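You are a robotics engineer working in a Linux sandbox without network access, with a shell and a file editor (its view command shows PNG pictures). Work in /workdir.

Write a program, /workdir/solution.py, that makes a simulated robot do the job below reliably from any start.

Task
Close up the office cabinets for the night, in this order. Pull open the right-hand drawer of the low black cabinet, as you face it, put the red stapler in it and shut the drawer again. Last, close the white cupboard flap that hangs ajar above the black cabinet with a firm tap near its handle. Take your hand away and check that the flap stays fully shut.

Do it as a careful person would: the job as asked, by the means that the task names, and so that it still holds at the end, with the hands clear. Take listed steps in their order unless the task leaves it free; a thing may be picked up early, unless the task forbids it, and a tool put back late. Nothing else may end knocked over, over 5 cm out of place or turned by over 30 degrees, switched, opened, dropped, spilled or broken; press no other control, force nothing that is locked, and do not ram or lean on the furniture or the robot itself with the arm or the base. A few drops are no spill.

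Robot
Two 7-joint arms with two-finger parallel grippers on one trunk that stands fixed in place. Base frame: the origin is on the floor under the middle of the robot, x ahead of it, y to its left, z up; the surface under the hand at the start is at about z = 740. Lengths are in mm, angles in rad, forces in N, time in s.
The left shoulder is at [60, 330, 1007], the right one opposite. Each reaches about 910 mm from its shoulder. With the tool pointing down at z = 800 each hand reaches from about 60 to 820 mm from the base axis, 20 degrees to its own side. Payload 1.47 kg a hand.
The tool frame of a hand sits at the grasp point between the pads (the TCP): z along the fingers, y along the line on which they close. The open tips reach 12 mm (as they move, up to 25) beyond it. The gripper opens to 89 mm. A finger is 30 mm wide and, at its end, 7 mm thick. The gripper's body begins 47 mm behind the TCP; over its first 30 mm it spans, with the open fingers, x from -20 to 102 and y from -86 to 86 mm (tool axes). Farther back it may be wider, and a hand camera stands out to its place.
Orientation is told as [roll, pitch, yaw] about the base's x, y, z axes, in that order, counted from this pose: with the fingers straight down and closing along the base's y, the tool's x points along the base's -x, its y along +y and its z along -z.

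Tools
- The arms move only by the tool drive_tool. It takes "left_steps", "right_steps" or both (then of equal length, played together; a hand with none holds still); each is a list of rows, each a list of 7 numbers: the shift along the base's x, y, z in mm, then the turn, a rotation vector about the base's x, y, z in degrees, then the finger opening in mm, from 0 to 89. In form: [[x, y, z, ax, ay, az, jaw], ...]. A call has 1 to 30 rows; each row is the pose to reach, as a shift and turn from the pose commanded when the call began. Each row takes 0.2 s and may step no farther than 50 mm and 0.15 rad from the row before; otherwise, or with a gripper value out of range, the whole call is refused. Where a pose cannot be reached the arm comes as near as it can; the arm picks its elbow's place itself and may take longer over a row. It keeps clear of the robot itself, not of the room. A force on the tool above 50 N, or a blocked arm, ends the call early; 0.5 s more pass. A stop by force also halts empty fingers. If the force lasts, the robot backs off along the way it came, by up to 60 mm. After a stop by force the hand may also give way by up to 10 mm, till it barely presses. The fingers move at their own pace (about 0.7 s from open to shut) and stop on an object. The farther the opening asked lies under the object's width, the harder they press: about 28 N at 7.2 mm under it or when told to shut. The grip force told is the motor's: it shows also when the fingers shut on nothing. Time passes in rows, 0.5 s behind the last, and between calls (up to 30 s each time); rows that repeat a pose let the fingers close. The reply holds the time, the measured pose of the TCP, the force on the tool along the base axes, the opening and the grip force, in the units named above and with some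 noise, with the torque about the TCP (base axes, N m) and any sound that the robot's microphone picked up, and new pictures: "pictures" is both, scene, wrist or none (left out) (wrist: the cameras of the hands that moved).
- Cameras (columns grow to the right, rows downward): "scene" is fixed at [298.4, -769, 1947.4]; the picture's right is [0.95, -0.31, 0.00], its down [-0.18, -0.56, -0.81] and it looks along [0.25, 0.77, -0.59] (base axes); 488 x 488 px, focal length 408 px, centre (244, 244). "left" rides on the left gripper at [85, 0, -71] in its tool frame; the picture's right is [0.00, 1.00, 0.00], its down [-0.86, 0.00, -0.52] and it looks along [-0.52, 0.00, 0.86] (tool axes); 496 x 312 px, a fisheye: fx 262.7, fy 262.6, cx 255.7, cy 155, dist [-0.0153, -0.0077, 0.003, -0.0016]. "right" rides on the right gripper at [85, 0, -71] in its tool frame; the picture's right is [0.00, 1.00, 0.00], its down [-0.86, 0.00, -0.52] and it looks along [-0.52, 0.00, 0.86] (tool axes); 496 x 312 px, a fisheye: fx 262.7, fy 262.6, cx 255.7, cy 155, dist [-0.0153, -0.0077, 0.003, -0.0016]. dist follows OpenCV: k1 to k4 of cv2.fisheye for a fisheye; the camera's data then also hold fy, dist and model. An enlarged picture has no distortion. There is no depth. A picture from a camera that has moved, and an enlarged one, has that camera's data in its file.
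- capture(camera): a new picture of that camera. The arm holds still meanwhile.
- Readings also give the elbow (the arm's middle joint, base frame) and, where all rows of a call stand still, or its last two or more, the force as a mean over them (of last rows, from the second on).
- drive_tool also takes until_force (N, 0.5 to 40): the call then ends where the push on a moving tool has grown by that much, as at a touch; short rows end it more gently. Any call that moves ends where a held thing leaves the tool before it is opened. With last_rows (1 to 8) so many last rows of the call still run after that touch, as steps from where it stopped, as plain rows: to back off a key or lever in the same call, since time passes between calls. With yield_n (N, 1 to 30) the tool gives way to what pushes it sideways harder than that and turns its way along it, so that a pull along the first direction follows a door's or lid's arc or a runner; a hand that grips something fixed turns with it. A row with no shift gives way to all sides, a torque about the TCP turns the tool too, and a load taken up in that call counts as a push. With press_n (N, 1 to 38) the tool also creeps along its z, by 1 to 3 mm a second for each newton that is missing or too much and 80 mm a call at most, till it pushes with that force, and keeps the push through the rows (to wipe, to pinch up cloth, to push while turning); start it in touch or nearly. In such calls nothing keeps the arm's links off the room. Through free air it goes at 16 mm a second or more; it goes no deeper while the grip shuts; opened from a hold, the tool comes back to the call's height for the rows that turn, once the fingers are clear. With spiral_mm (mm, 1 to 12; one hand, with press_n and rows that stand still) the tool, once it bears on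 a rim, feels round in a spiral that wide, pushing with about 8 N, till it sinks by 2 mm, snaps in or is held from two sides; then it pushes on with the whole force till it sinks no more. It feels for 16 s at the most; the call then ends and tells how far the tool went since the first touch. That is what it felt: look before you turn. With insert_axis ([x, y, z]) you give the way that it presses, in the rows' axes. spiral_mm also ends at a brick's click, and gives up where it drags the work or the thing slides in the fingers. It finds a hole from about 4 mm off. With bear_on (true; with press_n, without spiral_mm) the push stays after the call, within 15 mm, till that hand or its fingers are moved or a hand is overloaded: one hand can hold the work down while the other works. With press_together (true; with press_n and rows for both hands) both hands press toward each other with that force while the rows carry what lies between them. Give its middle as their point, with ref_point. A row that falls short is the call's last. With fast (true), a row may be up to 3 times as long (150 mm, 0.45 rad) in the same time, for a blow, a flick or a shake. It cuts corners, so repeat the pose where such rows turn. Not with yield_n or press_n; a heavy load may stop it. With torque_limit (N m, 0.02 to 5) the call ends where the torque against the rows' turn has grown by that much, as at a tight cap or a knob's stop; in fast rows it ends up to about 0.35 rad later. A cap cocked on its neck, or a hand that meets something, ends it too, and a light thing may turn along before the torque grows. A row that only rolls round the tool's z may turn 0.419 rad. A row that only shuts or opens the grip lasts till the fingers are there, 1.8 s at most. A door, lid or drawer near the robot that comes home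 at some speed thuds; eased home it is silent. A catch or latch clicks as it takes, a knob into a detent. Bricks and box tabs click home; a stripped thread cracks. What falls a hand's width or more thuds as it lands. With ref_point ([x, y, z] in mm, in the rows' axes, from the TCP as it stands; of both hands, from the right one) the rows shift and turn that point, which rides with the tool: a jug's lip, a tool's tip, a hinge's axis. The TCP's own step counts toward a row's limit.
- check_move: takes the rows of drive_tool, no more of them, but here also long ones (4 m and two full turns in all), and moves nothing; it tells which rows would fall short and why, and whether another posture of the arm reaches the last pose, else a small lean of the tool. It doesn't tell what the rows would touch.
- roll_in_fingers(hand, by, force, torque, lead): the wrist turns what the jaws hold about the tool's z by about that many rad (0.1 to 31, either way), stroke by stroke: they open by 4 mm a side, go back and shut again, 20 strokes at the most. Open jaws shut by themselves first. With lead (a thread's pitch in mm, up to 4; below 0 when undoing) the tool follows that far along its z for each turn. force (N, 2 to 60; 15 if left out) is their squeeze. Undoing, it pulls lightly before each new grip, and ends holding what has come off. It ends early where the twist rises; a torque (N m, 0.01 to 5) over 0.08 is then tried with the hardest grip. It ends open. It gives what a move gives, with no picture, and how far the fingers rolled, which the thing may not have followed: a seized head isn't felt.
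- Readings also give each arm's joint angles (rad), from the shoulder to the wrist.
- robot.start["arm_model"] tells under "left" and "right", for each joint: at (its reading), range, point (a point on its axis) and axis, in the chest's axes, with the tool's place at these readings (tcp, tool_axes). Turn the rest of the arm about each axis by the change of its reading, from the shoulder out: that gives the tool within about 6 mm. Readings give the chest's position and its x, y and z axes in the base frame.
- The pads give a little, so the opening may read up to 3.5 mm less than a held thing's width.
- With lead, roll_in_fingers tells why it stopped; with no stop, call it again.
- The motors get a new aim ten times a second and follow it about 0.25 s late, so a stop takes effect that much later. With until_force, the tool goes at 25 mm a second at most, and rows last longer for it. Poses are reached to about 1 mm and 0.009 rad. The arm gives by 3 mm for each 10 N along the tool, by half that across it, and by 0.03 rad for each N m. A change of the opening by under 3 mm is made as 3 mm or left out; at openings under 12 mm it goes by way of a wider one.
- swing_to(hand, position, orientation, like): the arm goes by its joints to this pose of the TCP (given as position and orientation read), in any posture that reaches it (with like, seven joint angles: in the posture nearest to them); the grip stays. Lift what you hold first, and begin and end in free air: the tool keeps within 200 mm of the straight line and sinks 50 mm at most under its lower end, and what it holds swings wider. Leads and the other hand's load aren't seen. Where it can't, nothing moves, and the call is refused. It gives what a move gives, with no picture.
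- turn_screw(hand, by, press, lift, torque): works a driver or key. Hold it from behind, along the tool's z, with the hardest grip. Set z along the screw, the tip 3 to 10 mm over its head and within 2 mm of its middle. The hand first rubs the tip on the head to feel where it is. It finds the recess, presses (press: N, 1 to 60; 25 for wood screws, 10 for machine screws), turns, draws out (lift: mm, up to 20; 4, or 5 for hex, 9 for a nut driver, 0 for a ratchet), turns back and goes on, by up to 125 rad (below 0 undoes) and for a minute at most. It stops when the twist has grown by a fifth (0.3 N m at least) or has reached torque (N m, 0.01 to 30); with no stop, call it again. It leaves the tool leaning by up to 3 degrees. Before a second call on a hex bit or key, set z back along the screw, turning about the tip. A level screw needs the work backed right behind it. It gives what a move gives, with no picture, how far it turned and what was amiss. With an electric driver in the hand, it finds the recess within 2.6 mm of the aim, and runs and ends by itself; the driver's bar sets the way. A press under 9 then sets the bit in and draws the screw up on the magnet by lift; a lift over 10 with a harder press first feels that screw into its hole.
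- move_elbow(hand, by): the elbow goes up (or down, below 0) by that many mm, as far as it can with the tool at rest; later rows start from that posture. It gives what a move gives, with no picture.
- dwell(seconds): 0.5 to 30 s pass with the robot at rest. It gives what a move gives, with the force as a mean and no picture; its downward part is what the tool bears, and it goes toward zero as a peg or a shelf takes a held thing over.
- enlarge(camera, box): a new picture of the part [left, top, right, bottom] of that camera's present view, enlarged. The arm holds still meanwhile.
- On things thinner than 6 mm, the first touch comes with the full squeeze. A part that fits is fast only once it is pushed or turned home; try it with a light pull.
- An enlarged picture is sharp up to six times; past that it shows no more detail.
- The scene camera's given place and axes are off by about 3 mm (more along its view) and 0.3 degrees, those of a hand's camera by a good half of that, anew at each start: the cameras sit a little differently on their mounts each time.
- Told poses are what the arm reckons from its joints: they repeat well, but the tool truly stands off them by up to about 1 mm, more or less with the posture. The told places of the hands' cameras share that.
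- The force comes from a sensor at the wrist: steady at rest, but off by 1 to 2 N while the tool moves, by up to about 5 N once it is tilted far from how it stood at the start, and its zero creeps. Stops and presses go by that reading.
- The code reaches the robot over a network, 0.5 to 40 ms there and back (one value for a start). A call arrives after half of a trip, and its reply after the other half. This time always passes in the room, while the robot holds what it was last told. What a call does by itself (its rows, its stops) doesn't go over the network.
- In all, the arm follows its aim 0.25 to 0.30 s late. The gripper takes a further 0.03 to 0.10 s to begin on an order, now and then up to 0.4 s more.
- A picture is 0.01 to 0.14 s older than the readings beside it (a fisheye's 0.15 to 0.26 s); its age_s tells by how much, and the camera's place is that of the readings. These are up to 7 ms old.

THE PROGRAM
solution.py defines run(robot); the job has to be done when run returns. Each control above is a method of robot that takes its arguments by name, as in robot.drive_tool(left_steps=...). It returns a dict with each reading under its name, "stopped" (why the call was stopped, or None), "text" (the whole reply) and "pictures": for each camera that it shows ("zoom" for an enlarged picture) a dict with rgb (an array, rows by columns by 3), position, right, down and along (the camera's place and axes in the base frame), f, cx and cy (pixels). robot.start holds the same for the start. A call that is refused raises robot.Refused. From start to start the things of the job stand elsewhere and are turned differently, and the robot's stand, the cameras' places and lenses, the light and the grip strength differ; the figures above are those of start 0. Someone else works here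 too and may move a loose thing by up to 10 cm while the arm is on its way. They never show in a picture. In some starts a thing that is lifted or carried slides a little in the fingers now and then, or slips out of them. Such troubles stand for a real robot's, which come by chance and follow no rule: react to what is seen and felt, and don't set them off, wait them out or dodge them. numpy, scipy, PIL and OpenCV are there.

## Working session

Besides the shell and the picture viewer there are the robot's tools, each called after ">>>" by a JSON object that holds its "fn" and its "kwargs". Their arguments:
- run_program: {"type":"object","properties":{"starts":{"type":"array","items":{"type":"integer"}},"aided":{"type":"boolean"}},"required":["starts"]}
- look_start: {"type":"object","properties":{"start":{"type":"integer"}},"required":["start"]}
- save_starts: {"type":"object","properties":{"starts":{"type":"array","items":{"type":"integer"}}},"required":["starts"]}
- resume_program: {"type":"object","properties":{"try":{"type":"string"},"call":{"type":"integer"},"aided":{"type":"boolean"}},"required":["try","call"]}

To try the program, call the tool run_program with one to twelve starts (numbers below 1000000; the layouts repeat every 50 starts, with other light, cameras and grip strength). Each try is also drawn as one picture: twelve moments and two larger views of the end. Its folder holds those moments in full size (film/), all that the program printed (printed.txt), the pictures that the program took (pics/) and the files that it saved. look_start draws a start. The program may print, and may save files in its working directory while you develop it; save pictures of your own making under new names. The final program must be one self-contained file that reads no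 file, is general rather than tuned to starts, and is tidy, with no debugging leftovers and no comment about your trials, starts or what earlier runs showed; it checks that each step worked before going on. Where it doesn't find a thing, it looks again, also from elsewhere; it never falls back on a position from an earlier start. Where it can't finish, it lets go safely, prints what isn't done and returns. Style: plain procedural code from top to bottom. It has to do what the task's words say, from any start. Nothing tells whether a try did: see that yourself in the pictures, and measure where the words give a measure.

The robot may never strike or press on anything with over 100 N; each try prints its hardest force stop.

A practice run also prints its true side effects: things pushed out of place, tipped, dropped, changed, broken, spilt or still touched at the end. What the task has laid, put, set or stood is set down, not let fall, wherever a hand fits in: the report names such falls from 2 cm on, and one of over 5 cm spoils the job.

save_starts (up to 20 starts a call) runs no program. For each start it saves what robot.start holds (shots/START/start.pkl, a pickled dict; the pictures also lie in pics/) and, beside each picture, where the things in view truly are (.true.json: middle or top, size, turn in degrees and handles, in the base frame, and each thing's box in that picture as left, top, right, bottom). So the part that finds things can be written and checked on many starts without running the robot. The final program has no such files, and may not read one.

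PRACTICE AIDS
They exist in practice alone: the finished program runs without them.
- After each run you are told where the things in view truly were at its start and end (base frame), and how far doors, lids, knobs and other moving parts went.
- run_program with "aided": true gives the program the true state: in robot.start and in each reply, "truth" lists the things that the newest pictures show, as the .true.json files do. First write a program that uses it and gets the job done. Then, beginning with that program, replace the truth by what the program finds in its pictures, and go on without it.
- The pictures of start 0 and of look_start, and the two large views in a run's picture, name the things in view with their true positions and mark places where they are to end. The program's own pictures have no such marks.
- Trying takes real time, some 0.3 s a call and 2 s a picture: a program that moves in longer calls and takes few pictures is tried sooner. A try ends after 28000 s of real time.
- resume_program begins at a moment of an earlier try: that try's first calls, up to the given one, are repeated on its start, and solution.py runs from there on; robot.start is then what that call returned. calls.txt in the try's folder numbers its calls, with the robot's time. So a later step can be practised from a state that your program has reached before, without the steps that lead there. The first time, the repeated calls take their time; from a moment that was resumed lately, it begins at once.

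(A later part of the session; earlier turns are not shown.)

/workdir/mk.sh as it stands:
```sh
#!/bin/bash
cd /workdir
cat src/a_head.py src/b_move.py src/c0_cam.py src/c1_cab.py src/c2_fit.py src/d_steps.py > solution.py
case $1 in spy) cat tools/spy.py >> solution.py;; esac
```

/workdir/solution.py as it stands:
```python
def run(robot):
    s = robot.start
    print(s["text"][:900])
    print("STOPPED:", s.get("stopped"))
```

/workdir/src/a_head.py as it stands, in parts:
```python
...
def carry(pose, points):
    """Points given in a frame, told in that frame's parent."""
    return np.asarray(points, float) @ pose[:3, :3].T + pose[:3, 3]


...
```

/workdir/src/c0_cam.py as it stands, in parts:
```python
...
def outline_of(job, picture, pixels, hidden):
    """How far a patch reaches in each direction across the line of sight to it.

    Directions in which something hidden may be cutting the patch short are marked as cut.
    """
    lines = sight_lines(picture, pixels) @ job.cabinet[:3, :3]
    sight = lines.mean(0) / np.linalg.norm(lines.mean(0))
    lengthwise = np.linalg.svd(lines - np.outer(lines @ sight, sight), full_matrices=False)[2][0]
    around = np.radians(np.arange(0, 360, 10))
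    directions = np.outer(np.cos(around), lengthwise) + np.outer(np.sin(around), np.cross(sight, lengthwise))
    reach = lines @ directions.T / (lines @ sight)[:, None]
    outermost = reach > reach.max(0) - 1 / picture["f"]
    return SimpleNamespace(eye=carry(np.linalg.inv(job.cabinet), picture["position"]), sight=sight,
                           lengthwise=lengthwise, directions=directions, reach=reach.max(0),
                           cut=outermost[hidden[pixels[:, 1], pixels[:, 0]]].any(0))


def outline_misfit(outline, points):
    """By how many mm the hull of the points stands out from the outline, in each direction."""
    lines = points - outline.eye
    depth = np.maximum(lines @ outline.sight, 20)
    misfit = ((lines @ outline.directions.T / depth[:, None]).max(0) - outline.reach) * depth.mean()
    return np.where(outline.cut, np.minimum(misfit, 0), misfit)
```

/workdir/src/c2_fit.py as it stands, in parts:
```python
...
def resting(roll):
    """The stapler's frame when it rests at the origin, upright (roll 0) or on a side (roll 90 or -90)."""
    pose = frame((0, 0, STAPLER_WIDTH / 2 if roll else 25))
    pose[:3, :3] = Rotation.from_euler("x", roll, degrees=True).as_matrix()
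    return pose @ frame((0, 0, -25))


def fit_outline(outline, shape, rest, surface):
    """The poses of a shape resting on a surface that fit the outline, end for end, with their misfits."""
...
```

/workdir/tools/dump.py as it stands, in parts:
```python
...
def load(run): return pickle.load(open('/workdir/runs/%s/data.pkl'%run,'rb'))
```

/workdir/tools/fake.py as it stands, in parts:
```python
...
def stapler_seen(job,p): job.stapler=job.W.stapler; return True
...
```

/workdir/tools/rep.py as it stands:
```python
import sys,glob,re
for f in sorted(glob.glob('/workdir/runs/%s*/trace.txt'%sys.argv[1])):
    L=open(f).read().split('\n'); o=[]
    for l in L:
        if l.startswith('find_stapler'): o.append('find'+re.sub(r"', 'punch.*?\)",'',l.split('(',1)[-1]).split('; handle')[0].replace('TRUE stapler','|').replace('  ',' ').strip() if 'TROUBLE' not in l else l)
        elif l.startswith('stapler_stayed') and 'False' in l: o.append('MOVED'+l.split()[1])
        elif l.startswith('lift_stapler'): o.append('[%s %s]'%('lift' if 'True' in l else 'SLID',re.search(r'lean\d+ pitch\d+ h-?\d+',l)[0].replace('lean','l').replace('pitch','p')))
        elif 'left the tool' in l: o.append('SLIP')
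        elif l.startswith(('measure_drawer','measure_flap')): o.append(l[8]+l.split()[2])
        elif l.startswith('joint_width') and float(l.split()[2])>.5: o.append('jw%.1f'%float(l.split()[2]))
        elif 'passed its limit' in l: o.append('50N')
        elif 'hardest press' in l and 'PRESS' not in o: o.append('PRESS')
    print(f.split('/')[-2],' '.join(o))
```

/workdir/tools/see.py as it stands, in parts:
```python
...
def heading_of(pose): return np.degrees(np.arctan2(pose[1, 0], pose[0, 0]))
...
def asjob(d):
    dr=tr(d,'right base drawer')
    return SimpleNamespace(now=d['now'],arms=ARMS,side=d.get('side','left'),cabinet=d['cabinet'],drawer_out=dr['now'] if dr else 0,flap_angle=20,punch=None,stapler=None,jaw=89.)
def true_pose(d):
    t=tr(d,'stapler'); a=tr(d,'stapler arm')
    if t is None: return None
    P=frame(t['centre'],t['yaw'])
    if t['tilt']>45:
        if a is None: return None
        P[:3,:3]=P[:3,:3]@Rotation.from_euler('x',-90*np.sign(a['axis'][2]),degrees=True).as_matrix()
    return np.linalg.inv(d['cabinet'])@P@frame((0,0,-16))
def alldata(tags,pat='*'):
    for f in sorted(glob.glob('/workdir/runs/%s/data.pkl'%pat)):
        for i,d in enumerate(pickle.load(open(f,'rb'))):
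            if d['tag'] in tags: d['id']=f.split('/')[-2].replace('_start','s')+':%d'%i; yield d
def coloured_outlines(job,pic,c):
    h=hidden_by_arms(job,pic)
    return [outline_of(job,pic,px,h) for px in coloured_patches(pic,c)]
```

View /workdir/tmp/abc.png

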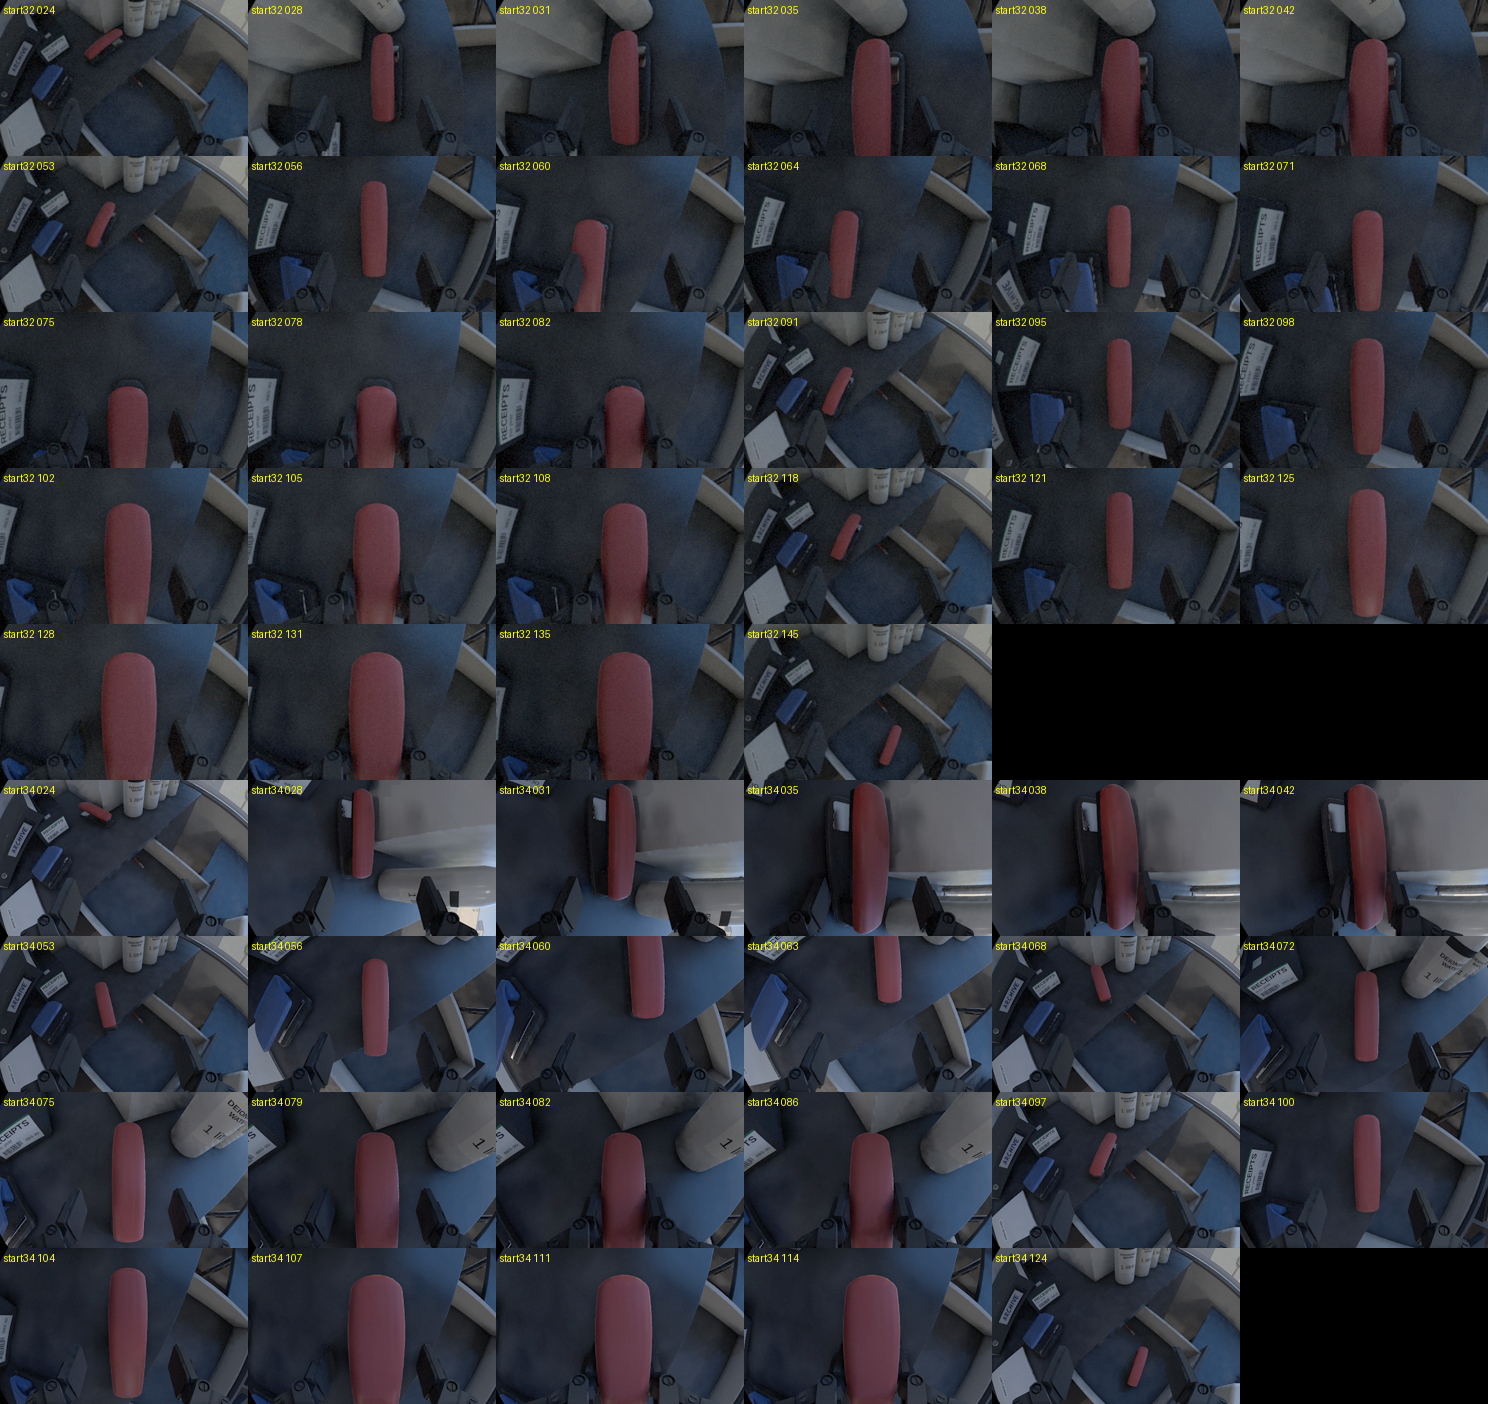

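```bash
cd /workdir && ./mk.sh && md5sum solution.py && cat tools/why.py | head -40; cat tools/spy.py | head -90; cat runs/029_start31/pics/040_left.json
```

```text
3eca4e5389d7e765401482a2b52074c0  solution.py
def why(job,way,jaw=89.,without=()):
    arm=job.arms["left"]; q=joints_now(job); boxes=obstacles(job,without); names=[n for n in room_boxes(job) if n not in without]+['plate','mast','head','other arm']
    poses=[job.cabinet@p for p in way]; start=tool_pose(arm,q); least=min(3,gap(boxes,*body_balls(arm,q,jaw))-1)
    if any(np.linalg.norm(turn_between(*l))>LARGEST_TURN for l in zip([start,*poses],poses)): return 'turn'
    S=steps_through(start,poses,25.)
    for i,s in enumerate(S):
        q2=next_posture(arm,q,s)
        if q2 is None: return 'ik %d/%d'%(i,len(S)),q.round(2)
        q=q2; m,r=body_balls(arm,q,jaw)
        if gap(boxes,m,r)<least:
            g=[gap([b[k:k+1] for b in boxes],m,r) for k in range(len(names))]; k=int(np.argmin(g))
            return 'gap %d/%d'%(i,len(S)),names[k],'ball',int(np.argmin([gap([b[k:k+1] for b in boxes],m[j:j+1],r[j:j+1]) for j in range(len(r))])),q.round(1)
    return 'ok',q.round(1)

# ---- dev only
np.set_printoptions(precision=2,suppress=True,linewidth=200)
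import pickle
def heading_of(pose): return np.degrees(np.arctan2(pose[1, 0], pose[0, 0]))
_log=open('trace.txt','w'); DATA=[]; _J=[]
def log(*a): print(*a,file=_log); _log.flush()
def _extra(r): return [l for l in r['text'].split('\n') if not l.startswith(('left','right','chest','t:','pictures','stopped'))] or ''
_play=play
def play(job,side,steps,jaw,**o):
    s=_play(job,side,steps,jaw,**o)
    if job.cabinet is not None and side=="left":
        r=job.now; e=np.linalg.norm(told_pose(job)[:3,3]-steps[-1][:3,3])
        log('   play',side[0],'t%.0f n%d'%(r['t'],len(steps)),hand(job)[:3,3].round(),'miss %.0f'%e,'F',(np.array(r[side+'_force'])@job.cabinet[:3,:3]).round(1),'T',np.array(r[side+'_torque']),'w',r[side+'_grip_width'],'q',joints_now(job).round(1),o or '',(s or '')[:100],_extra(r))
    return s
def look(job):
    job.now = job.robot.dwell(seconds=0.5)
    r=job.robot.capture(camera="left"); pic=r["pictures"]["left"]
    DATA.append(dict(tag='look',pic=pic,truth=r.get('truth',[]),cabinet=job.cabinet,out=job.drawer_out,side="left",stapler=job.stapler,now={k:v for k,v in job.now.items() if k not in('pictures','arm_model')}))
    return pic
def _P(p): return None if p is None else '%s h%.0f r%.0f'%(p[:3,3].round(),heading_of(p),np.degrees(np.arctan2(p[2,1],p[2,2])))
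def _true(job):
    T={t['name']:t for t in DATA[-1]['truth']} if DATA else {}
    o=[]
    if 'stapler' in T: t=T['stapler']; o.append('stapler '+_P(np.linalg.inv(job.cabinet)@frame(t['centre'][:2]+[t['foot_top_z'][0]],t['yaw']))+' tilt %d'%t['tilt'])
    if 'right base drawer' in T: t=T['right base drawer']; o.append('handle %s out %.1f'%(carry(np.linalg.inv(job.cabinet),t['handles'][0]).round(),t['now']))
    if 'right cupboard flap' in T: o.append('flap %.1f'%T['right cupboard flap']['now'])
    return 'TRUE '+'; '.join(o) if o else ''
def _wrap(name,what):
    f=globals()[name]
    def g(job,*a,**k):
        try: r=f(job,*a,**k)
        except Trouble as e: log(name,'TROUBLE',e); raise
        if DATA and name!='plan_carry' and DATA[-1]['tag']=='look': DATA[-1]['tag']=name
        if what: log(name,'#%d'%(len(DATA)-1),r if isinstance(r,(bool,float,np.bool_)) else '',what(job),_true(job))
        return r
    globals()[name]=g
_wrap('find_cabinet',lambda j:_P(j.cabinet)); _wrap('measure_drawer',lambda j:'%.1f'%j.drawer_out); _wrap('measure_flap',lambda j:j.flap_angle)
_wrap('find_stapler',lambda j:(_P(j.stapler),'punch',_P(j.punch))); _wrap('stapler_stayed',lambda j:_P(j.stapler)); _wrap('joint_width',lambda j:''); _wrap('stapler_seen',lambda j:_P(j.stapler)); _wrap('lift_stapler',lambda j:(red_extent(DATA[-2]['pic']),red_extent(DATA[-1]['pic']),j.now['left_grip_width'],j.now['left_gripper_force'],'lean%.0f pitch%.0f h%.0f'%(np.degrees(np.arcsin(abs(hand(j)[2,1]))),np.degrees(np.arcsin(-hand(j)[2,2])),hand(j)[2,3]-967)))
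STEPS[0]=(STEPS[0][0],find_cabinet)
_run=run
def run(robot):
    try: _run(robot)
    finally: pickle.dump(DATA,open('data.pkl','wb'))
{"position": [469.3, 683.2, 1078.6], "right": [0.9911, -0.1311, -0.0222], "down": [-0.1227, -0.9659, 0.2278], "along": [-0.0512, -0.2231, -0.9734], "f": 262.7, "cx": 255.7, "cy": 155.0, "fy": 262.6, "dist": [-0.0153, -0.0077, 0.003, -0.0016], "model": "fisheye", "age_s": 0.206}
```

```bash
cd /workdir && ./mk.sh spy
```

```text
(no output)
```

>>> {"fn": "run_program", "kwargs": {"starts": [31,33], "aided": true}}

```text
start 31: the program ran to its end; ended at 126 s after 69 calls; force stops 0; side effects: none; picture: runs/032_start31/film.png
truly, at the start (base frame, mm): right base drawer middle [438.0, 684.0, 841.0], slid to 0.0 (shut 0.0, open 374.0); stapler middle [457.0, 623.0, 971.0], turned 82.0 degrees; right cupboard flap middle [234.0, 638.0, 1580.0], turned to 20.0 degrees (shut 0.0, open 85.0); hole punch lever middle [274.0, 630.0, 1013.0], turned to -0.0 degrees (shut 0.0, open 16.0); stapler arm middle [457.0, 624.0, 996.0], turned to -0.0 degrees (shut 0.0, open 9.0); hole punch middle [270.0, 640.0, 974.0], turned 20.0 degrees; sealed deionised water bottle middle [630.0, 630.0, 1110.0], turned -30.0 degrees
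truly, at the end (base frame, mm): right base drawer middle [438.0, 684.0, 841.0], slid to 0.1 (shut 0.0, open 374.0); right cupboard flap middle [234.0, 709.0, 1571.0], turned to 0.0 degrees (shut 0.0, open 85.0)
truly, parts that move: right base drawer slides from 0 (shut) to 374 (open) mm: 0 at the start, 0 to 297.9 on the way, 0.1 at the end; right cupboard flap turns from 0 (shut) to 85 (open) degrees: 20 at the start, 0 to 20 on the way, 0 at the end; hole punch lever turns from 0 (shut) to 16 (open) degrees: -0 at the start, -0 to -0 on the way, -0 at the end; stapler arm turns from 0 (shut) to 9 (open) degrees: -0 at the start, -0 to 0.6 on the way, -0 at the end; middle base drawer slides from 0 (shut) to 374 (open) mm: 0 at the start, 0 to 0 on the way, 0 at the end; right base door turns from 0 (shut) to 100 (open) degrees: 0 at the start, 0 to 0 on the way, 0 at the end
Done: the stapler is in the shut drawer, and the flap stays shut.

start 33: the program ran to its end; ended at 187 s after 122 calls; force stops 1, the hardest at 50 N; side effects: none; picture: runs/032_start33/film.png
truly, at the start (base frame, mm): right base drawer middle [438.0, 734.0, 841.0], slid to 0.0 (shut 0.0, open 374.0); stapler middle [474.0, 644.0, 971.0], turned 75.0 degrees; right cupboard flap middle [234.0, 688.0, 1580.0], turned to 20.0 degrees (shut 0.0, open 85.0); hole punch lever middle [274.0, 680.0, 1013.0], turned to -0.0 degrees (shut 0.0, open 16.0); stapler arm middle [474.0, 645.0, 996.0], turned to -0.0 degrees (shut 0.0, open 9.0)
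truly, at the end (base frame, mm): right base drawer middle [438.0, 734.0, 841.0], slid to 0.0 (shut 0.0, open 374.0); right cupboard flap middle [234.0, 759.0, 1571.0], turned to 0.0 degrees (shut 0.0, open 85.0)
truly, parts that move: right base drawer slides from 0 (shut) to 374 (open) mm: 0 at the start, 0 to 297.9 on the way, 0 at the end; right cupboard flap turns from 0 (shut) to 85 (open) degrees: 20 at the start, -0 to 20 on the way, 0 at the end; hole punch lever turns from 0 (shut) to 16 (open) degrees: -0 at the start, -0 to -0 on the way, -0 at the end; stapler arm turns from 0 (shut) to 9 (open) degrees: -0 at the start, -0 to -0 on the way, -0 at the end; middle base drawer slides from 0 (shut) to 374 (open) mm: 0 at the start, 0 to 0 on the way, 0 at the end; right base door turns from 0 (shut) to 100 (open) degrees: 0 at the start, 0 to 0 on the way, 0 at the end
Done: the stapler is in the shut drawer, and the flap stays shut.
```

```bash
cd /workdir && ./mk.sh && python3 tools/rep.py 032; grep -n "stapler_stayed\|lift_stapler" runs/032_start3[13]/trace.txt | cut -c1-220; cat tools/see.py | head -40
```

```text
032_start31 d296.3 find'[ 16. 144. 955.] h82 r0 | [ 13. 149. 955.] h82 r0 tilt 0 [lift l1 p72 h30] find'[ 6. -78. 812.] h84 r0 | [ 2. -76. 812.] h84 r0 tilt 0 d0.0 f18.25 jw1.7 f0.5 jw2.6 f0.0
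032_start33 d299.7 find'[ 36. 116. 955.] h74 r0 | [ 36. 117. 955.] h74 r0 tilt 0 MOVED#6 [SLID l1 p72 h18] find'[ 36. 116. 955.] h74 r0 | [ 36. 117. 955.] h74 r0 tilt 0 MOVED#11 [SLID l1 p72 h18] find'[ 36. 116. 955.] h75 r0 | [ 36. 117. 955.] h74 r0 tilt 0 MOVED#16 [SLID l1 p72 h18] find'[ 36. 117. 955.] h74 r0 | [ 36. 117. 955.] h74 r0 tilt 0 [lift l0 p72 h30] find'[ -2. -106. 812.] h-102 r0 | [ -1. -108. 812.] h74 r0 tilt 0 d1.0 f19.25 50N jw3.0 f0.0
runs/032_start31/trace.txt:17:stapler_stayed #3 True [ 16. 151. 955.] h82 r0 TRUE stapler [ 13. 149. 955.] h82 r0 tilt 0; handle [  -7. -294.  858.] out 297.9; flap 20.0
runs/032_start31/trace.txt:19:stapler_stayed #4 True [ 16. 152. 955.] h82 r0 TRUE stapler [ 13. 149. 955.] h82 r0 tilt 0; handle [  -7. -294.  858.] out 297.9; flap 20.0
runs/032_start31/trace.txt:21:stapler_stayed #5 True [ 15. 152. 955.] h82 r0 TRUE stapler [ 13. 149. 955.] h82 r0 tilt 0; handle [  -7. -294.  858.] out 297.9; flap 20.0
runs/032_start31/trace.txt:23:stapler_stayed #6 True [ 16. 152. 955.] h82 r0 TRUE stapler [ 14. 149. 955.] h83 r0 tilt 0; handle [  -7. -294.  858.] out 297.9; flap 20.0
runs/032_start31/trace.txt:25:lift_stapler #7 True (array([203,  58, 308, 311]), array([204,  58, 308, 311]), 38.0, 27.9, 'lean1 pitch72 h30') TRUE stapler [ 15. 149. 966.] h83 r0 tilt 0; handle [  -7. -294.  858.] out 2
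runs/032_start33/trace.txt:18:stapler_stayed #3 True [ 38. 116. 955.] h74 r0 TRUE stapler [ 36. 117. 955.] h74 r0 tilt 0; handle [  -6. -297.  858.] out 297.8; flap 20.0
runs/032_start33/trace.txt:20:stapler_stayed #4 True [ 38. 116. 955.] h74 r0 TRUE stapler [ 36. 117. 955.] h74 r0 tilt 0; handle [  -6. -297.  858.] out 297.8; flap 20.0
runs/032_start33/trace.txt:22:stapler_stayed #5 True [ 38. 118. 955.] h73 r0 TRUE stapler [ 36. 117. 955.] h74 r0 tilt 0; handle [  -6. -297.  858.] out 297.8; flap 20.0
runs/032_start33/trace.txt:24:stapler_stayed #6 False [ 38. 116. 955.] h74 r0 TRUE stapler [ 36. 117. 955.] h74 r0 tilt 0; handle [  -6. -297.  858.] out 297.8; flap 20.0
runs/032_start33/trace.txt:25:lift_stapler #6 False (array([201,  53, 313, 311]), array([201,  53, 314, 311]), 38.0, 28.7, 'lean1 pitch72 h18') TRUE stapler [ 36. 117. 955.] h74 r0 tilt 0; handle [  -6. -297.  858.] out 
runs/032_start33/trace.txt:34:stapler_stayed #8 True [ 38. 116. 955.] h74 r0 TRUE stapler [ 36. 117. 955.] h74 r0 tilt 0; handle [  -6. -297.  858.] out 297.8; flap 20.0
runs/032_start33/trace.txt:36:stapler_stayed #9 True [ 38. 116. 955.] h74 r0 TRUE stapler [ 36. 117. 955.] h74 r0 tilt 0; handle [  -6. -297.  858.] out 297.8; flap 20.0
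runs/032_start33/trace.txt:38:stapler_stayed #10 True [ 36. 118. 955.] h71 r0 TRUE stapler [ 36. 117. 955.] h74 r0 tilt 0; handle [  -6. -297.  858.] out 297.8; flap 20.0
runs/032_start33/trace.txt:40:stapler_stayed #11 False [ 37. 116. 955.] h74 r0 TRUE stapler [ 36. 117. 955.] h74 r0 tilt 0; handle [  -6. -297.  858.] out 297.8; flap 20.0
runs/032_start33/trace.txt:41:lift_stapler #11 False (array([201,  52, 313, 311]), array([201,  52, 313, 311]), 38.0, 28.1, 'lean1 pitch72 h18') TRUE stapler [ 36. 117. 955.] h74 r0 tilt 0; handle [  -6. -297.  858.] out
runs/032_start33/trace.txt:50:stapler_stayed #13 True [ 37. 116. 955.] h74 r0 TRUE stapler [ 36. 117. 955.] h74 r0 tilt 0; handle [  -6. -297.  858.] out 297.8; flap 20.0
runs/032_start33/trace.txt:52:stapler_stayed #14 True [ 38. 116. 955.] h74 r0 TRUE stapler [ 36. 117. 955.] h74 r0 tilt 0; handle [  -6. -297.  858.] out 297.8; flap 20.0
runs/032_start33/trace.txt:54:stapler_stayed #15 True [ 36. 119. 955.] h71 r0 TRUE stapler [ 36. 117. 955.] h74 r0 tilt 0; handle [  -6. -297.  858.] out 297.8; flap 20.0
runs/032_start33/trace.txt:56:stapler_stayed #16 False [ 37. 117. 955.] h74 r0 TRUE stapler [ 36. 117. 955.] h74 r0 tilt 0; handle [  -6. -297.  858.] out 297.8; flap 20.0
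runs/032_start33/trace.txt:57:lift_stapler #16 False (array([202,  53, 314, 311]), array([201,  54, 314, 311]), 38.0, 28.2, 'lean1 pitch72 h18') TRUE stapler [ 36. 117. 955.] h74 r0 tilt 0; handle [  -6. -297.  858.] out
runs/032_start33/trace.txt:66:stapler_stayed #18 True [ 38. 116. 955.] h74 r0 TRUE stapler [ 36. 117. 955.] h74 r0 tilt 0; handle [  -6. -297.  858.] out 297.8; flap 20.0
runs/032_start33/trace.txt:68:stapler_stayed #19 True [ 38. 116. 955.] h74 r0 TRUE stapler [ 36. 117. 955.] h74 r0 tilt 0; handle [  -6. -297.  858.] out 297.8; flap 20.0
runs/032_start33/trace.txt:70:stapler_stayed #20 True [ 38. 118. 955.] h74 r0 TRUE stapler [ 36. 117. 955.] h74 r0 tilt 0; handle [  -6. -297.  858.] out 297.8; flap 20.0
runs/032_start33/trace.txt:72:stapler_stayed #21 True [ 37. 118. 955.] h72 r0 TRUE stapler [ 36. 117. 955.] h74 r0 tilt 0; handle [  -6. -297.  858.] out 297.8; flap 20.0
runs/032_start33/trace.txt:74:lift_stapler #22 True (array([202,  54, 314, 311]), array([202,  54, 314, 311]), 38.0, 28.2, 'lean0 pitch72 h30') TRUE stapler [ 36. 117. 966.] h74 r0 tilt 0; handle [  -6. -297.  858.] out 
import sys,pickle,glob,time,os,numpy as np
sys.path.insert(0,'/workdir/tools'); from dump import *
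for f in os.environ.get('SRC','a_head b_move c0_cam').split(): exec(open('/workdir/src/%s.py'%f).read())
np.set_printoptions(precision=2,suppress=True,linewidth=170)
st=pickle.load(open('/workdir/shots/0/start.pkl','rb')); ARMS={h:upright_arm(st,h) for h in('left','right')}
def heading_of(pose): return np.degrees(np.arctan2(pose[1, 0], pose[0, 0]))
def tr(d,name):
    for t in d['truth']:
        if t['name']==name: return t
def asjob(d):
    dr=tr(d,'right base drawer')
    return SimpleNamespace(now=d['now'],arms=ARMS,side=d.get('side','left'),cabinet=d['cabinet'],drawer_out=dr['now'] if dr else 0,flap_angle=20,punch=None,stapler=None,jaw=89.)
def true_pose(d):
    t=tr(d,'stapler'); a=tr(d,'stapler arm')
    if t is None: return None
    P=frame(t['centre'],t['yaw'])
    if t['tilt']>45:
        if a is None: return None
        P[:3,:3]=P[:3,:3]@Rotation.from_euler('x',-90*np.sign(a['axis'][2]),degrees=True).as_matrix()
    return np.linalg.inv(d['cabinet'])@P@frame((0,0,-16))
def alldata(tags,pat='*'):
    for f in sorted(glob.glob('/workdir/runs/%s/data.pkl'%pat)):
        for i,d in enumerate(pickle.load(open(f,'rb'))):
            if d['tag'] in tags: d['id']=f.split('/')[-2].replace('_start','s')+':%d'%i; yield d
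def coloured_outlines(job,pic,c):
    h=hidden_by_arms(job,pic)
    return [outline_of(job,pic,px,h) for px in coloured_patches(pic,c)]
```

```bash
cd /workdir && cat > tmp/fn.py <<'E'
import os; os.environ['SRC']='a_head b_move c0_cam c1_cab c2_fit'
exec(open('/workdir/tools/see.py').read())
D=pickle.load(open('/workdir/runs/032_start33/data.pkl','rb'))
for i in (5,6,10,11,15,16,20,21):
    d=D[i]; job=asjob(d); pic=d['pic']; print('#',i,d['tag'],d['stapler'][:3,3])
    for o in coloured_outlines(job,pic,RED):
        print('  cut %.2f'%o.cut.mean(),''.join('x' if c else '.' for c in o.cut),'lengthwise',o.lengthwise)
        for m,p in fit_outline(o,RED_ARM,resting(0),COUNTER_Z): print('    %.1f'%m,p[:3,3],'%.0f'%heading_of(p))
        print('    at expected',outline_misfit(o,carry(d['stapler'],RED_ARM)).round(0))
E
python3 tmp/fn.py
```

```text
# 5 stapler_stayed [ 37.9  116.43 955.  ]
  cut 0.47 xxxxxxxxx...................xxxxxxxx lengthwise [-0.27 -0.9   0.34]
    1.1 [ 38.36 118.89 955.  ] -107
    0.8 [ 38.03 117.54 955.  ] 73
    at expected [ 0.  0.  0.  0.  0.  0.  0.  0.  0. -1. -1. -1. -1. -1. -1. -2. -1. -0. -1. -1. -1. -2. -2. -2. -2. -2. -2. -1.  0.  0.  0.  0.  0.  0.  0.  0.]
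# 6 stapler_stayed [ 38.03 117.54 955.  ]
  cut 0.42 xx...xxxx..................xxxxxxxxx lengthwise [-0.27 -0.89  0.37]
    4.8 [ 47.45 117.7  955.  ] -96
    6.7 [ 51.14 116.64 955.  ] 88
    at expected [ 0.  0. 29. 26. 23.  0.  0.  0.  0. -2. -2. -1. -1. -1. -1. -1.  0.  1.  0.  1.  0. -1. -1. -1. -1. -1. -1. -1.  0.  0.  0.  0.  0.  0.  0.  0.]
# 10 stapler_stayed [ 37.75 116.4  955.  ]
  cut 0.42 xxxxxxxxx.....................xxxxxx lengthwise [-0.27 -0.9   0.34]
    1.1 [ 38.07 119.08 955.  ] -107
    1.1 [ 35.91 118.37 955.  ] 71
    at expected [ 0.  0.  0.  0.  0.  0.  0.  0.  0. -1. -1. -1. -1. -1. -1. -2. -1. -1. -1. -1. -1. -3. -2. -2. -2. -2. -2. -1.  2.  7.  0.  0.  0.  0.  0.  0.]
# 11 stapler_stayed [ 35.91 118.37 955.  ]
  cut 0.42 xx...xxxx..................xxxxxxxxx lengthwise [-0.27 -0.89  0.37]
    5.0 [ 46.39 117.59 955.  ] -97
    6.8 [ 51.58 116.44 955.  ] 89
    at expected [ 0.  0. 31. 28. 25.  0.  0.  0.  0. -1. -2. -1. -1. -0. -0. -0.  1.  1.  1.  1.  1. -0. -0. -0. -0. -0. -0. -1. -1.  0.  0.  0.  0.  0.  0.  0.]
# 15 stapler_stayed [ 37.82 116.3  955.  ]
  cut 0.42 xxxxxxxxx.....................xxxxxx lengthwise [-0.27 -0.9   0.34]
    1.1 [ 38.04 119.33 955.  ] -107
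    1.1 [ 36.11 118.52 955.  ] 71
    at expected [ 0.  0.  0.  0.  0.  0.  0.  0. -0. -1. -2. -1. -1. -1. -2. -2. -1. -1. -1. -1. -2. -3. -2. -2. -2. -2. -2. -1.  1.  7.  0.  0.  0.  0.  0.  0.]
# 16 stapler_stayed [ 36.11 118.52 955.  ]
  cut 0.44 xx..xxxxx..................xxxxxxxxx lengthwise [-0.27 -0.89  0.37]
    5.0 [ 45.27 118.17 955.  ] -99
    7.0 [ 50.31 116.77 955.  ] 88
    at expected [ 0.  0. 31. 29.  0.  0.  0.  0.  0. -1. -2. -1. -1. -0. -0. -0.  1.  1.  1.  1.  0. -1. -1. -0. -0. -1. -1. -2. -1.  0.  0.  0.  0.  0.  0.  0.]
# 20 stapler_stayed [ 37.83 116.41 955.  ]
  cut 0.47 xxxxxxxxx...................xxxxxxxx lengthwise [-0.26 -0.9   0.35]
    1.2 [ 38.25 119.38 955.  ] -106
    0.8 [ 37.86 117.89 955.  ] 74
    at expected [ 0.  0.  0.  0.  0.  0.  0.  0. -0. -1. -2. -1. -2. -2. -2. -2. -1. -1. -1. -1. -1. -2. -2. -2. -2. -2. -2. -1.  0.  0.  0.  0.  0.  0.  0.  0.]
# 21 stapler_stayed [ 37.86 117.89 955.  ]
  cut 0.50 xxxxxxxxx..................xxxxxxxxx lengthwise [-0.28 -0.88  0.38]
    1.1 [ 38.36 119.48 955.  ] -107
    0.9 [ 37.01 118.26 955.  ] 72
    at expected [ 0.  0.  0.  0.  0.  0.  0.  0.  0. -2. -1. -1. -0. -0. -0. -0.  1.  1.  0.  1.  0. -1. -1. -1. -1. -1. -2. -1.  0.  0.  0.  0.  0.  0.  0.  0.]
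```

```bash
cd /workdir && cat > tmp/fn2.py <<'E'
import os; os.environ['SRC']='a_head b_move c0_cam c1_cab c2_fit'
exec(open('/workdir/tools/see.py').read())
from multiprocessing import Pool
ends=[(-75,0,25),(75,0,25)]
def best(job,d,os_,close):
    exp=d['stapler']; roll=90*round(exp[2,1]); res=[]
    for o in os_:
        o=SimpleNamespace(**vars(o))
        if close: o.cut=ndimage.grey_closing(o.cut,close,mode='wrap')
        if o.cut.mean()>=.9: continue
        for m,p in fit_outline(o,RED_ARM,resting(roll),COUNTER_Z):
            res.append((m,np.linalg.norm(carry(p,ends)-carry(exp,ends),axis=1).max(),p,o.cut.mean()))
    ok=[r for r in res if r[1]<30]
    r=min(ok or res or [(99,999,None,0)],key=lambda r:r[0]); t=true_pose(d)
    e=np.linalg.norm(carry(r[2],ends)-carry(t,ends),axis=1).max() if t is not None and r[2] is not None else np.nan
    return r[0],r[1],e,r[3]
def one(d):
    job=asjob(d); os_=coloured_outlines(job,d['pic'],RED)
    return d['id'],d['now']['left_grip_width'],[best(job,d,os_,c) for c in (0,7)]
ds=[d for pat in ('024*','025*','026*','027*','028*','032*') for d in alldata(('stapler_stayed',),pat)]
with Pool(8) as p: R=p.map(one,ds)
print(len(R))
for i,w,r in R:
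    a,b=np.array(r)
    if max(a[0],b[0])>2.2 or max(a[1],b[1])>8: print(i,'w%.0f'%w,a,b)
A=np.array([r for _,_,r in R]); print(np.nanpercentile(A[:,0],[50,90],axis=0),np.nanpercentile(A[:,1],[50,90],axis=0))
E
OMP_NUM_THREADS=1 python3 tmp/fn2.py
```

```text
180
024s60:3 w80 [  1.9   18.09 151.71   0.  ] [  1.9   18.09 151.71   0.  ]
024s62:5 w80 [ 0.56 60.65  6.76  0.44] [ 0.56 60.65  6.76  0.44]
026s62:2 w80 [ 0.65 61.63  2.95  0.44] [ 0.65 61.63  2.95  0.44]
027s71:4 w80 [ 0.44 55.73   nan  0.47] [ 0.44 55.73   nan  0.47]
027s73:4 w80 [ 0.34 65.89   nan  0.53] [ 0.34 65.89   nan  0.53]
032s33:6 w38 [  4.79 151.61 153.14   0.42] [0.88 1.21 3.72 0.5 ]
032s33:11 w38 [  4.96 151.2  153.05   0.42] [0.84 4.15 3.47 0.5 ]
032s33:16 w38 [  4.97 151.51 153.54   0.44] [0.89 3.16 3.68 0.5 ]
[[0.59 1.12 2.47 0.  ]
 [1.19 4.17 4.66 0.5 ]] [[0.59 1.12 2.47 0.  ]
 [1.08 4.02 4.23 0.5 ]]
```

```bash
cd /workdir && grep -n "measure_flap\|joint_width\|fast" runs/032_start31/trace.txt runs/028_start53/trace.txt | cut -c1-260; python3 - <<'E'
import pickle
D=pickle.load(open('/workdir/runs/032_start31/data.pkl','rb'))
for d in D[-3:]:
    print([ (t['now']) for t in d['truth'] if 'flap' in t['name']])
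E
grep -n "cut=" -B6 -A2 src/c0_cam.py
```

```text
runs/032_start31/trace.txt:44:measure_flap #10  18.25 TRUE stapler [  3. 221. 812.] h84 r0 tilt 0; handle [ -6.   4. 858.] out 0.1; flap 20.0
runs/032_start31/trace.txt:46:   play l t109 n7 [-219.   76. 1492.] miss 1 F [-0.5  4.2 -1. ] T [ 0.1  -0.03 -0.2 ] w 0.0 q [-0.1 -0.9  0.   2.  -1.4  1.4  1.1] {'fast': True}  ['heard: thud']
runs/032_start31/trace.txt:48:joint_width #11 1.7328198075804646  TRUE stapler [  3. 221. 812.] h84 r0 tilt 0; handle [ -6.   4. 858.] out 0.1; flap 0.1
runs/032_start31/trace.txt:49:measure_flap #11  0.5 TRUE stapler [  3. 221. 812.] h84 r0 tilt 0; handle [ -6.   4. 858.] out 0.1; flap 0.1
runs/032_start31/trace.txt:51:   play l t120 n5 [-220.  169. 1473.] miss 1 F [-0.8  4.  -0.7] T [ 0.07 -0.04 -0.21] w 0.0 q [-0.  -1.  -0.2  2.1 -1.6  1.2  1.1] {'fast': True}  
runs/032_start31/trace.txt:53:joint_width #12 2.597709379793695  TRUE stapler [  3. 221. 812.] h84 r0 tilt 0; handle [ -6.   4. 858.] out 0.1; flap 0.0
runs/032_start31/trace.txt:54:measure_flap #12  0.0 TRUE stapler [  3. 221. 812.] h84 r0 tilt 0; handle [ -6.   4. 858.] out 0.1; flap 0.0
runs/028_start53/trace.txt:64:measure_flap #16  19.0 
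runs/028_start53/trace.txt:66:   play l t141 n9 [-219.   72. 1494.] miss 1 F [-0.2  0.4  0.1] T [-0.04 -0.01 -0.02] w 0.0 q [ 0.9  0.2 -0.5  1.  -1.3  1.2  1.2] {'fast': True}  ['heard: thud']
runs/028_start53/trace.txt:68:joint_width #17 1.2125978259087598  
runs/028_start53/trace.txt:69:measure_flap #17  0.75 
runs/028_start53/trace.txt:71:   play l t150 n5 [-218.  167. 1473.] miss 1 F [-0.4  0.1  0.1] T [-0.05  0.01 -0.03] w 0.0 q [ 0.8  0.3 -0.7  1.  -1.1  0.9  1.2] {'fast': True}  
runs/028_start53/trace.txt:73:joint_width #18 2.22012498519462  
runs/028_start53/trace.txt:74:measure_flap #18  0.0 
[20.0]
[0.1]
[0.0]
103-    around = np.radians(np.arange(0, 360, 10))
104-    directions = np.outer(np.cos(around), lengthwise) + np.outer(np.sin(around), np.cross(sight, lengthwise))
105-    reach = lines @ directions.T / (lines @ sight)[:, None]
106-    outermost = reach > reach.max(0) - 1 / picture["f"]
107-    return SimpleNamespace(eye=carry(np.linalg.inv(job.cabinet), picture["position"]), sight=sight,
108-                           lengthwise=lengthwise, directions=directions, reach=reach.max(0),
109:                           cut=outermost[hidden[pixels[:, 1], pixels[:, 0]]].any(0))
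110-
111-
```

```bash
cd /workdir && python3 - <<'E'
p='src/c0_cam.py'; s=open(p).read()
s=s.replace('''    outermost = reach > reach.max(0) - 1 / picture["f"]
''','''    outermost = reach > reach.max(0) - 1 / picture["f"]
    cut = outermost[hidden[pixels[:, 1], pixels[:, 0]]].any(0)
''').replace('''cut=outermost[hidden[pixels[:, 1], pixels[:, 0]]].any(0))''','''cut=ndimage.grey_closing(cut, 7, mode="wrap"))''')
s=s.replace('''    Directions in which something hidden may be cutting the patch short are marked as cut.
''','''    Directions in which something hidden may be cutting the patch short are marked as cut,
    and so are a few that lie between such directions.
''')
open(p,'w').write(s)
E
sed -n 93,112p src/c0_cam.py; ./mk.sh spy; cat > tmp/fn3.py <<'E'
import os; os.environ['SRC']='a_head b_move c0_cam c1_cab c2_fit'
exec(open('/workdir/tools/see.py').read())
from multiprocessing import Pool
ends=[(-75,0,25),(75,0,25)]
def one(d):
    job=asjob(d); job.drawer_out=d['out']; ok=stapler_seen(job,d['pic']); t=true_pose(d)
    e=np.linalg.norm(job.stapler[:2,3]-t[:2,3]) if ok and t is not None else np.nan
    return d['id'],ok,e,job.punch is not None
ds=[d for pat in ('024*','025*','026*','027*','028*','032*') for d in alldata(('stapler_seen',),pat)]
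with Pool(8) as p: R=p.map(one,ds)
print(len(R),[r for r in R if not r[1] or r[2]>10 or not r[3]])
E
OMP_NUM_THREADS=1 python3 tmp/fn3.py
```

```text
def outline_of(job, picture, pixels, hidden):
    """How far a patch reaches in each direction across the line of sight to it.

    Directions in which something hidden may be cutting the patch short are marked as cut,
    and so are a few that lie between such directions.
    """
    lines = sight_lines(picture, pixels) @ job.cabinet[:3, :3]
    sight = lines.mean(0) / np.linalg.norm(lines.mean(0))
    lengthwise = np.linalg.svd(lines - np.outer(lines @ sight, sight), full_matrices=False)[2][0]
    around = np.radians(np.arange(0, 360, 10))
    directions = np.outer(np.cos(around), lengthwise) + np.outer(np.sin(around), np.cross(sight, lengthwise))
    reach = lines @ directions.T / (lines @ sight)[:, None]
    outermost = reach > reach.max(0) - 1 / picture["f"]
    cut = outermost[hidden[pixels[:, 1], pixels[:, 0]]].any(0)
    return SimpleNamespace(eye=carry(np.linalg.inv(job.cabinet), picture["position"]), sight=sight,
                           lengthwise=lengthwise, directions=directions, reach=reach.max(0),
                           cut=ndimage.grey_closing(cut, 7, mode="wrap"))

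82 [('024s57:14', False, nan, True), ('024s60:4', True, np.float64(1.2711879165362743), False), ('024s62:6', True, np.float64(1.4327721195347813), False), ('026s62:3', True, np.float64(1.9047290747097836), False), ('027s71:5', True, nan, False), ('027s73:5', False, nan, False)]
```

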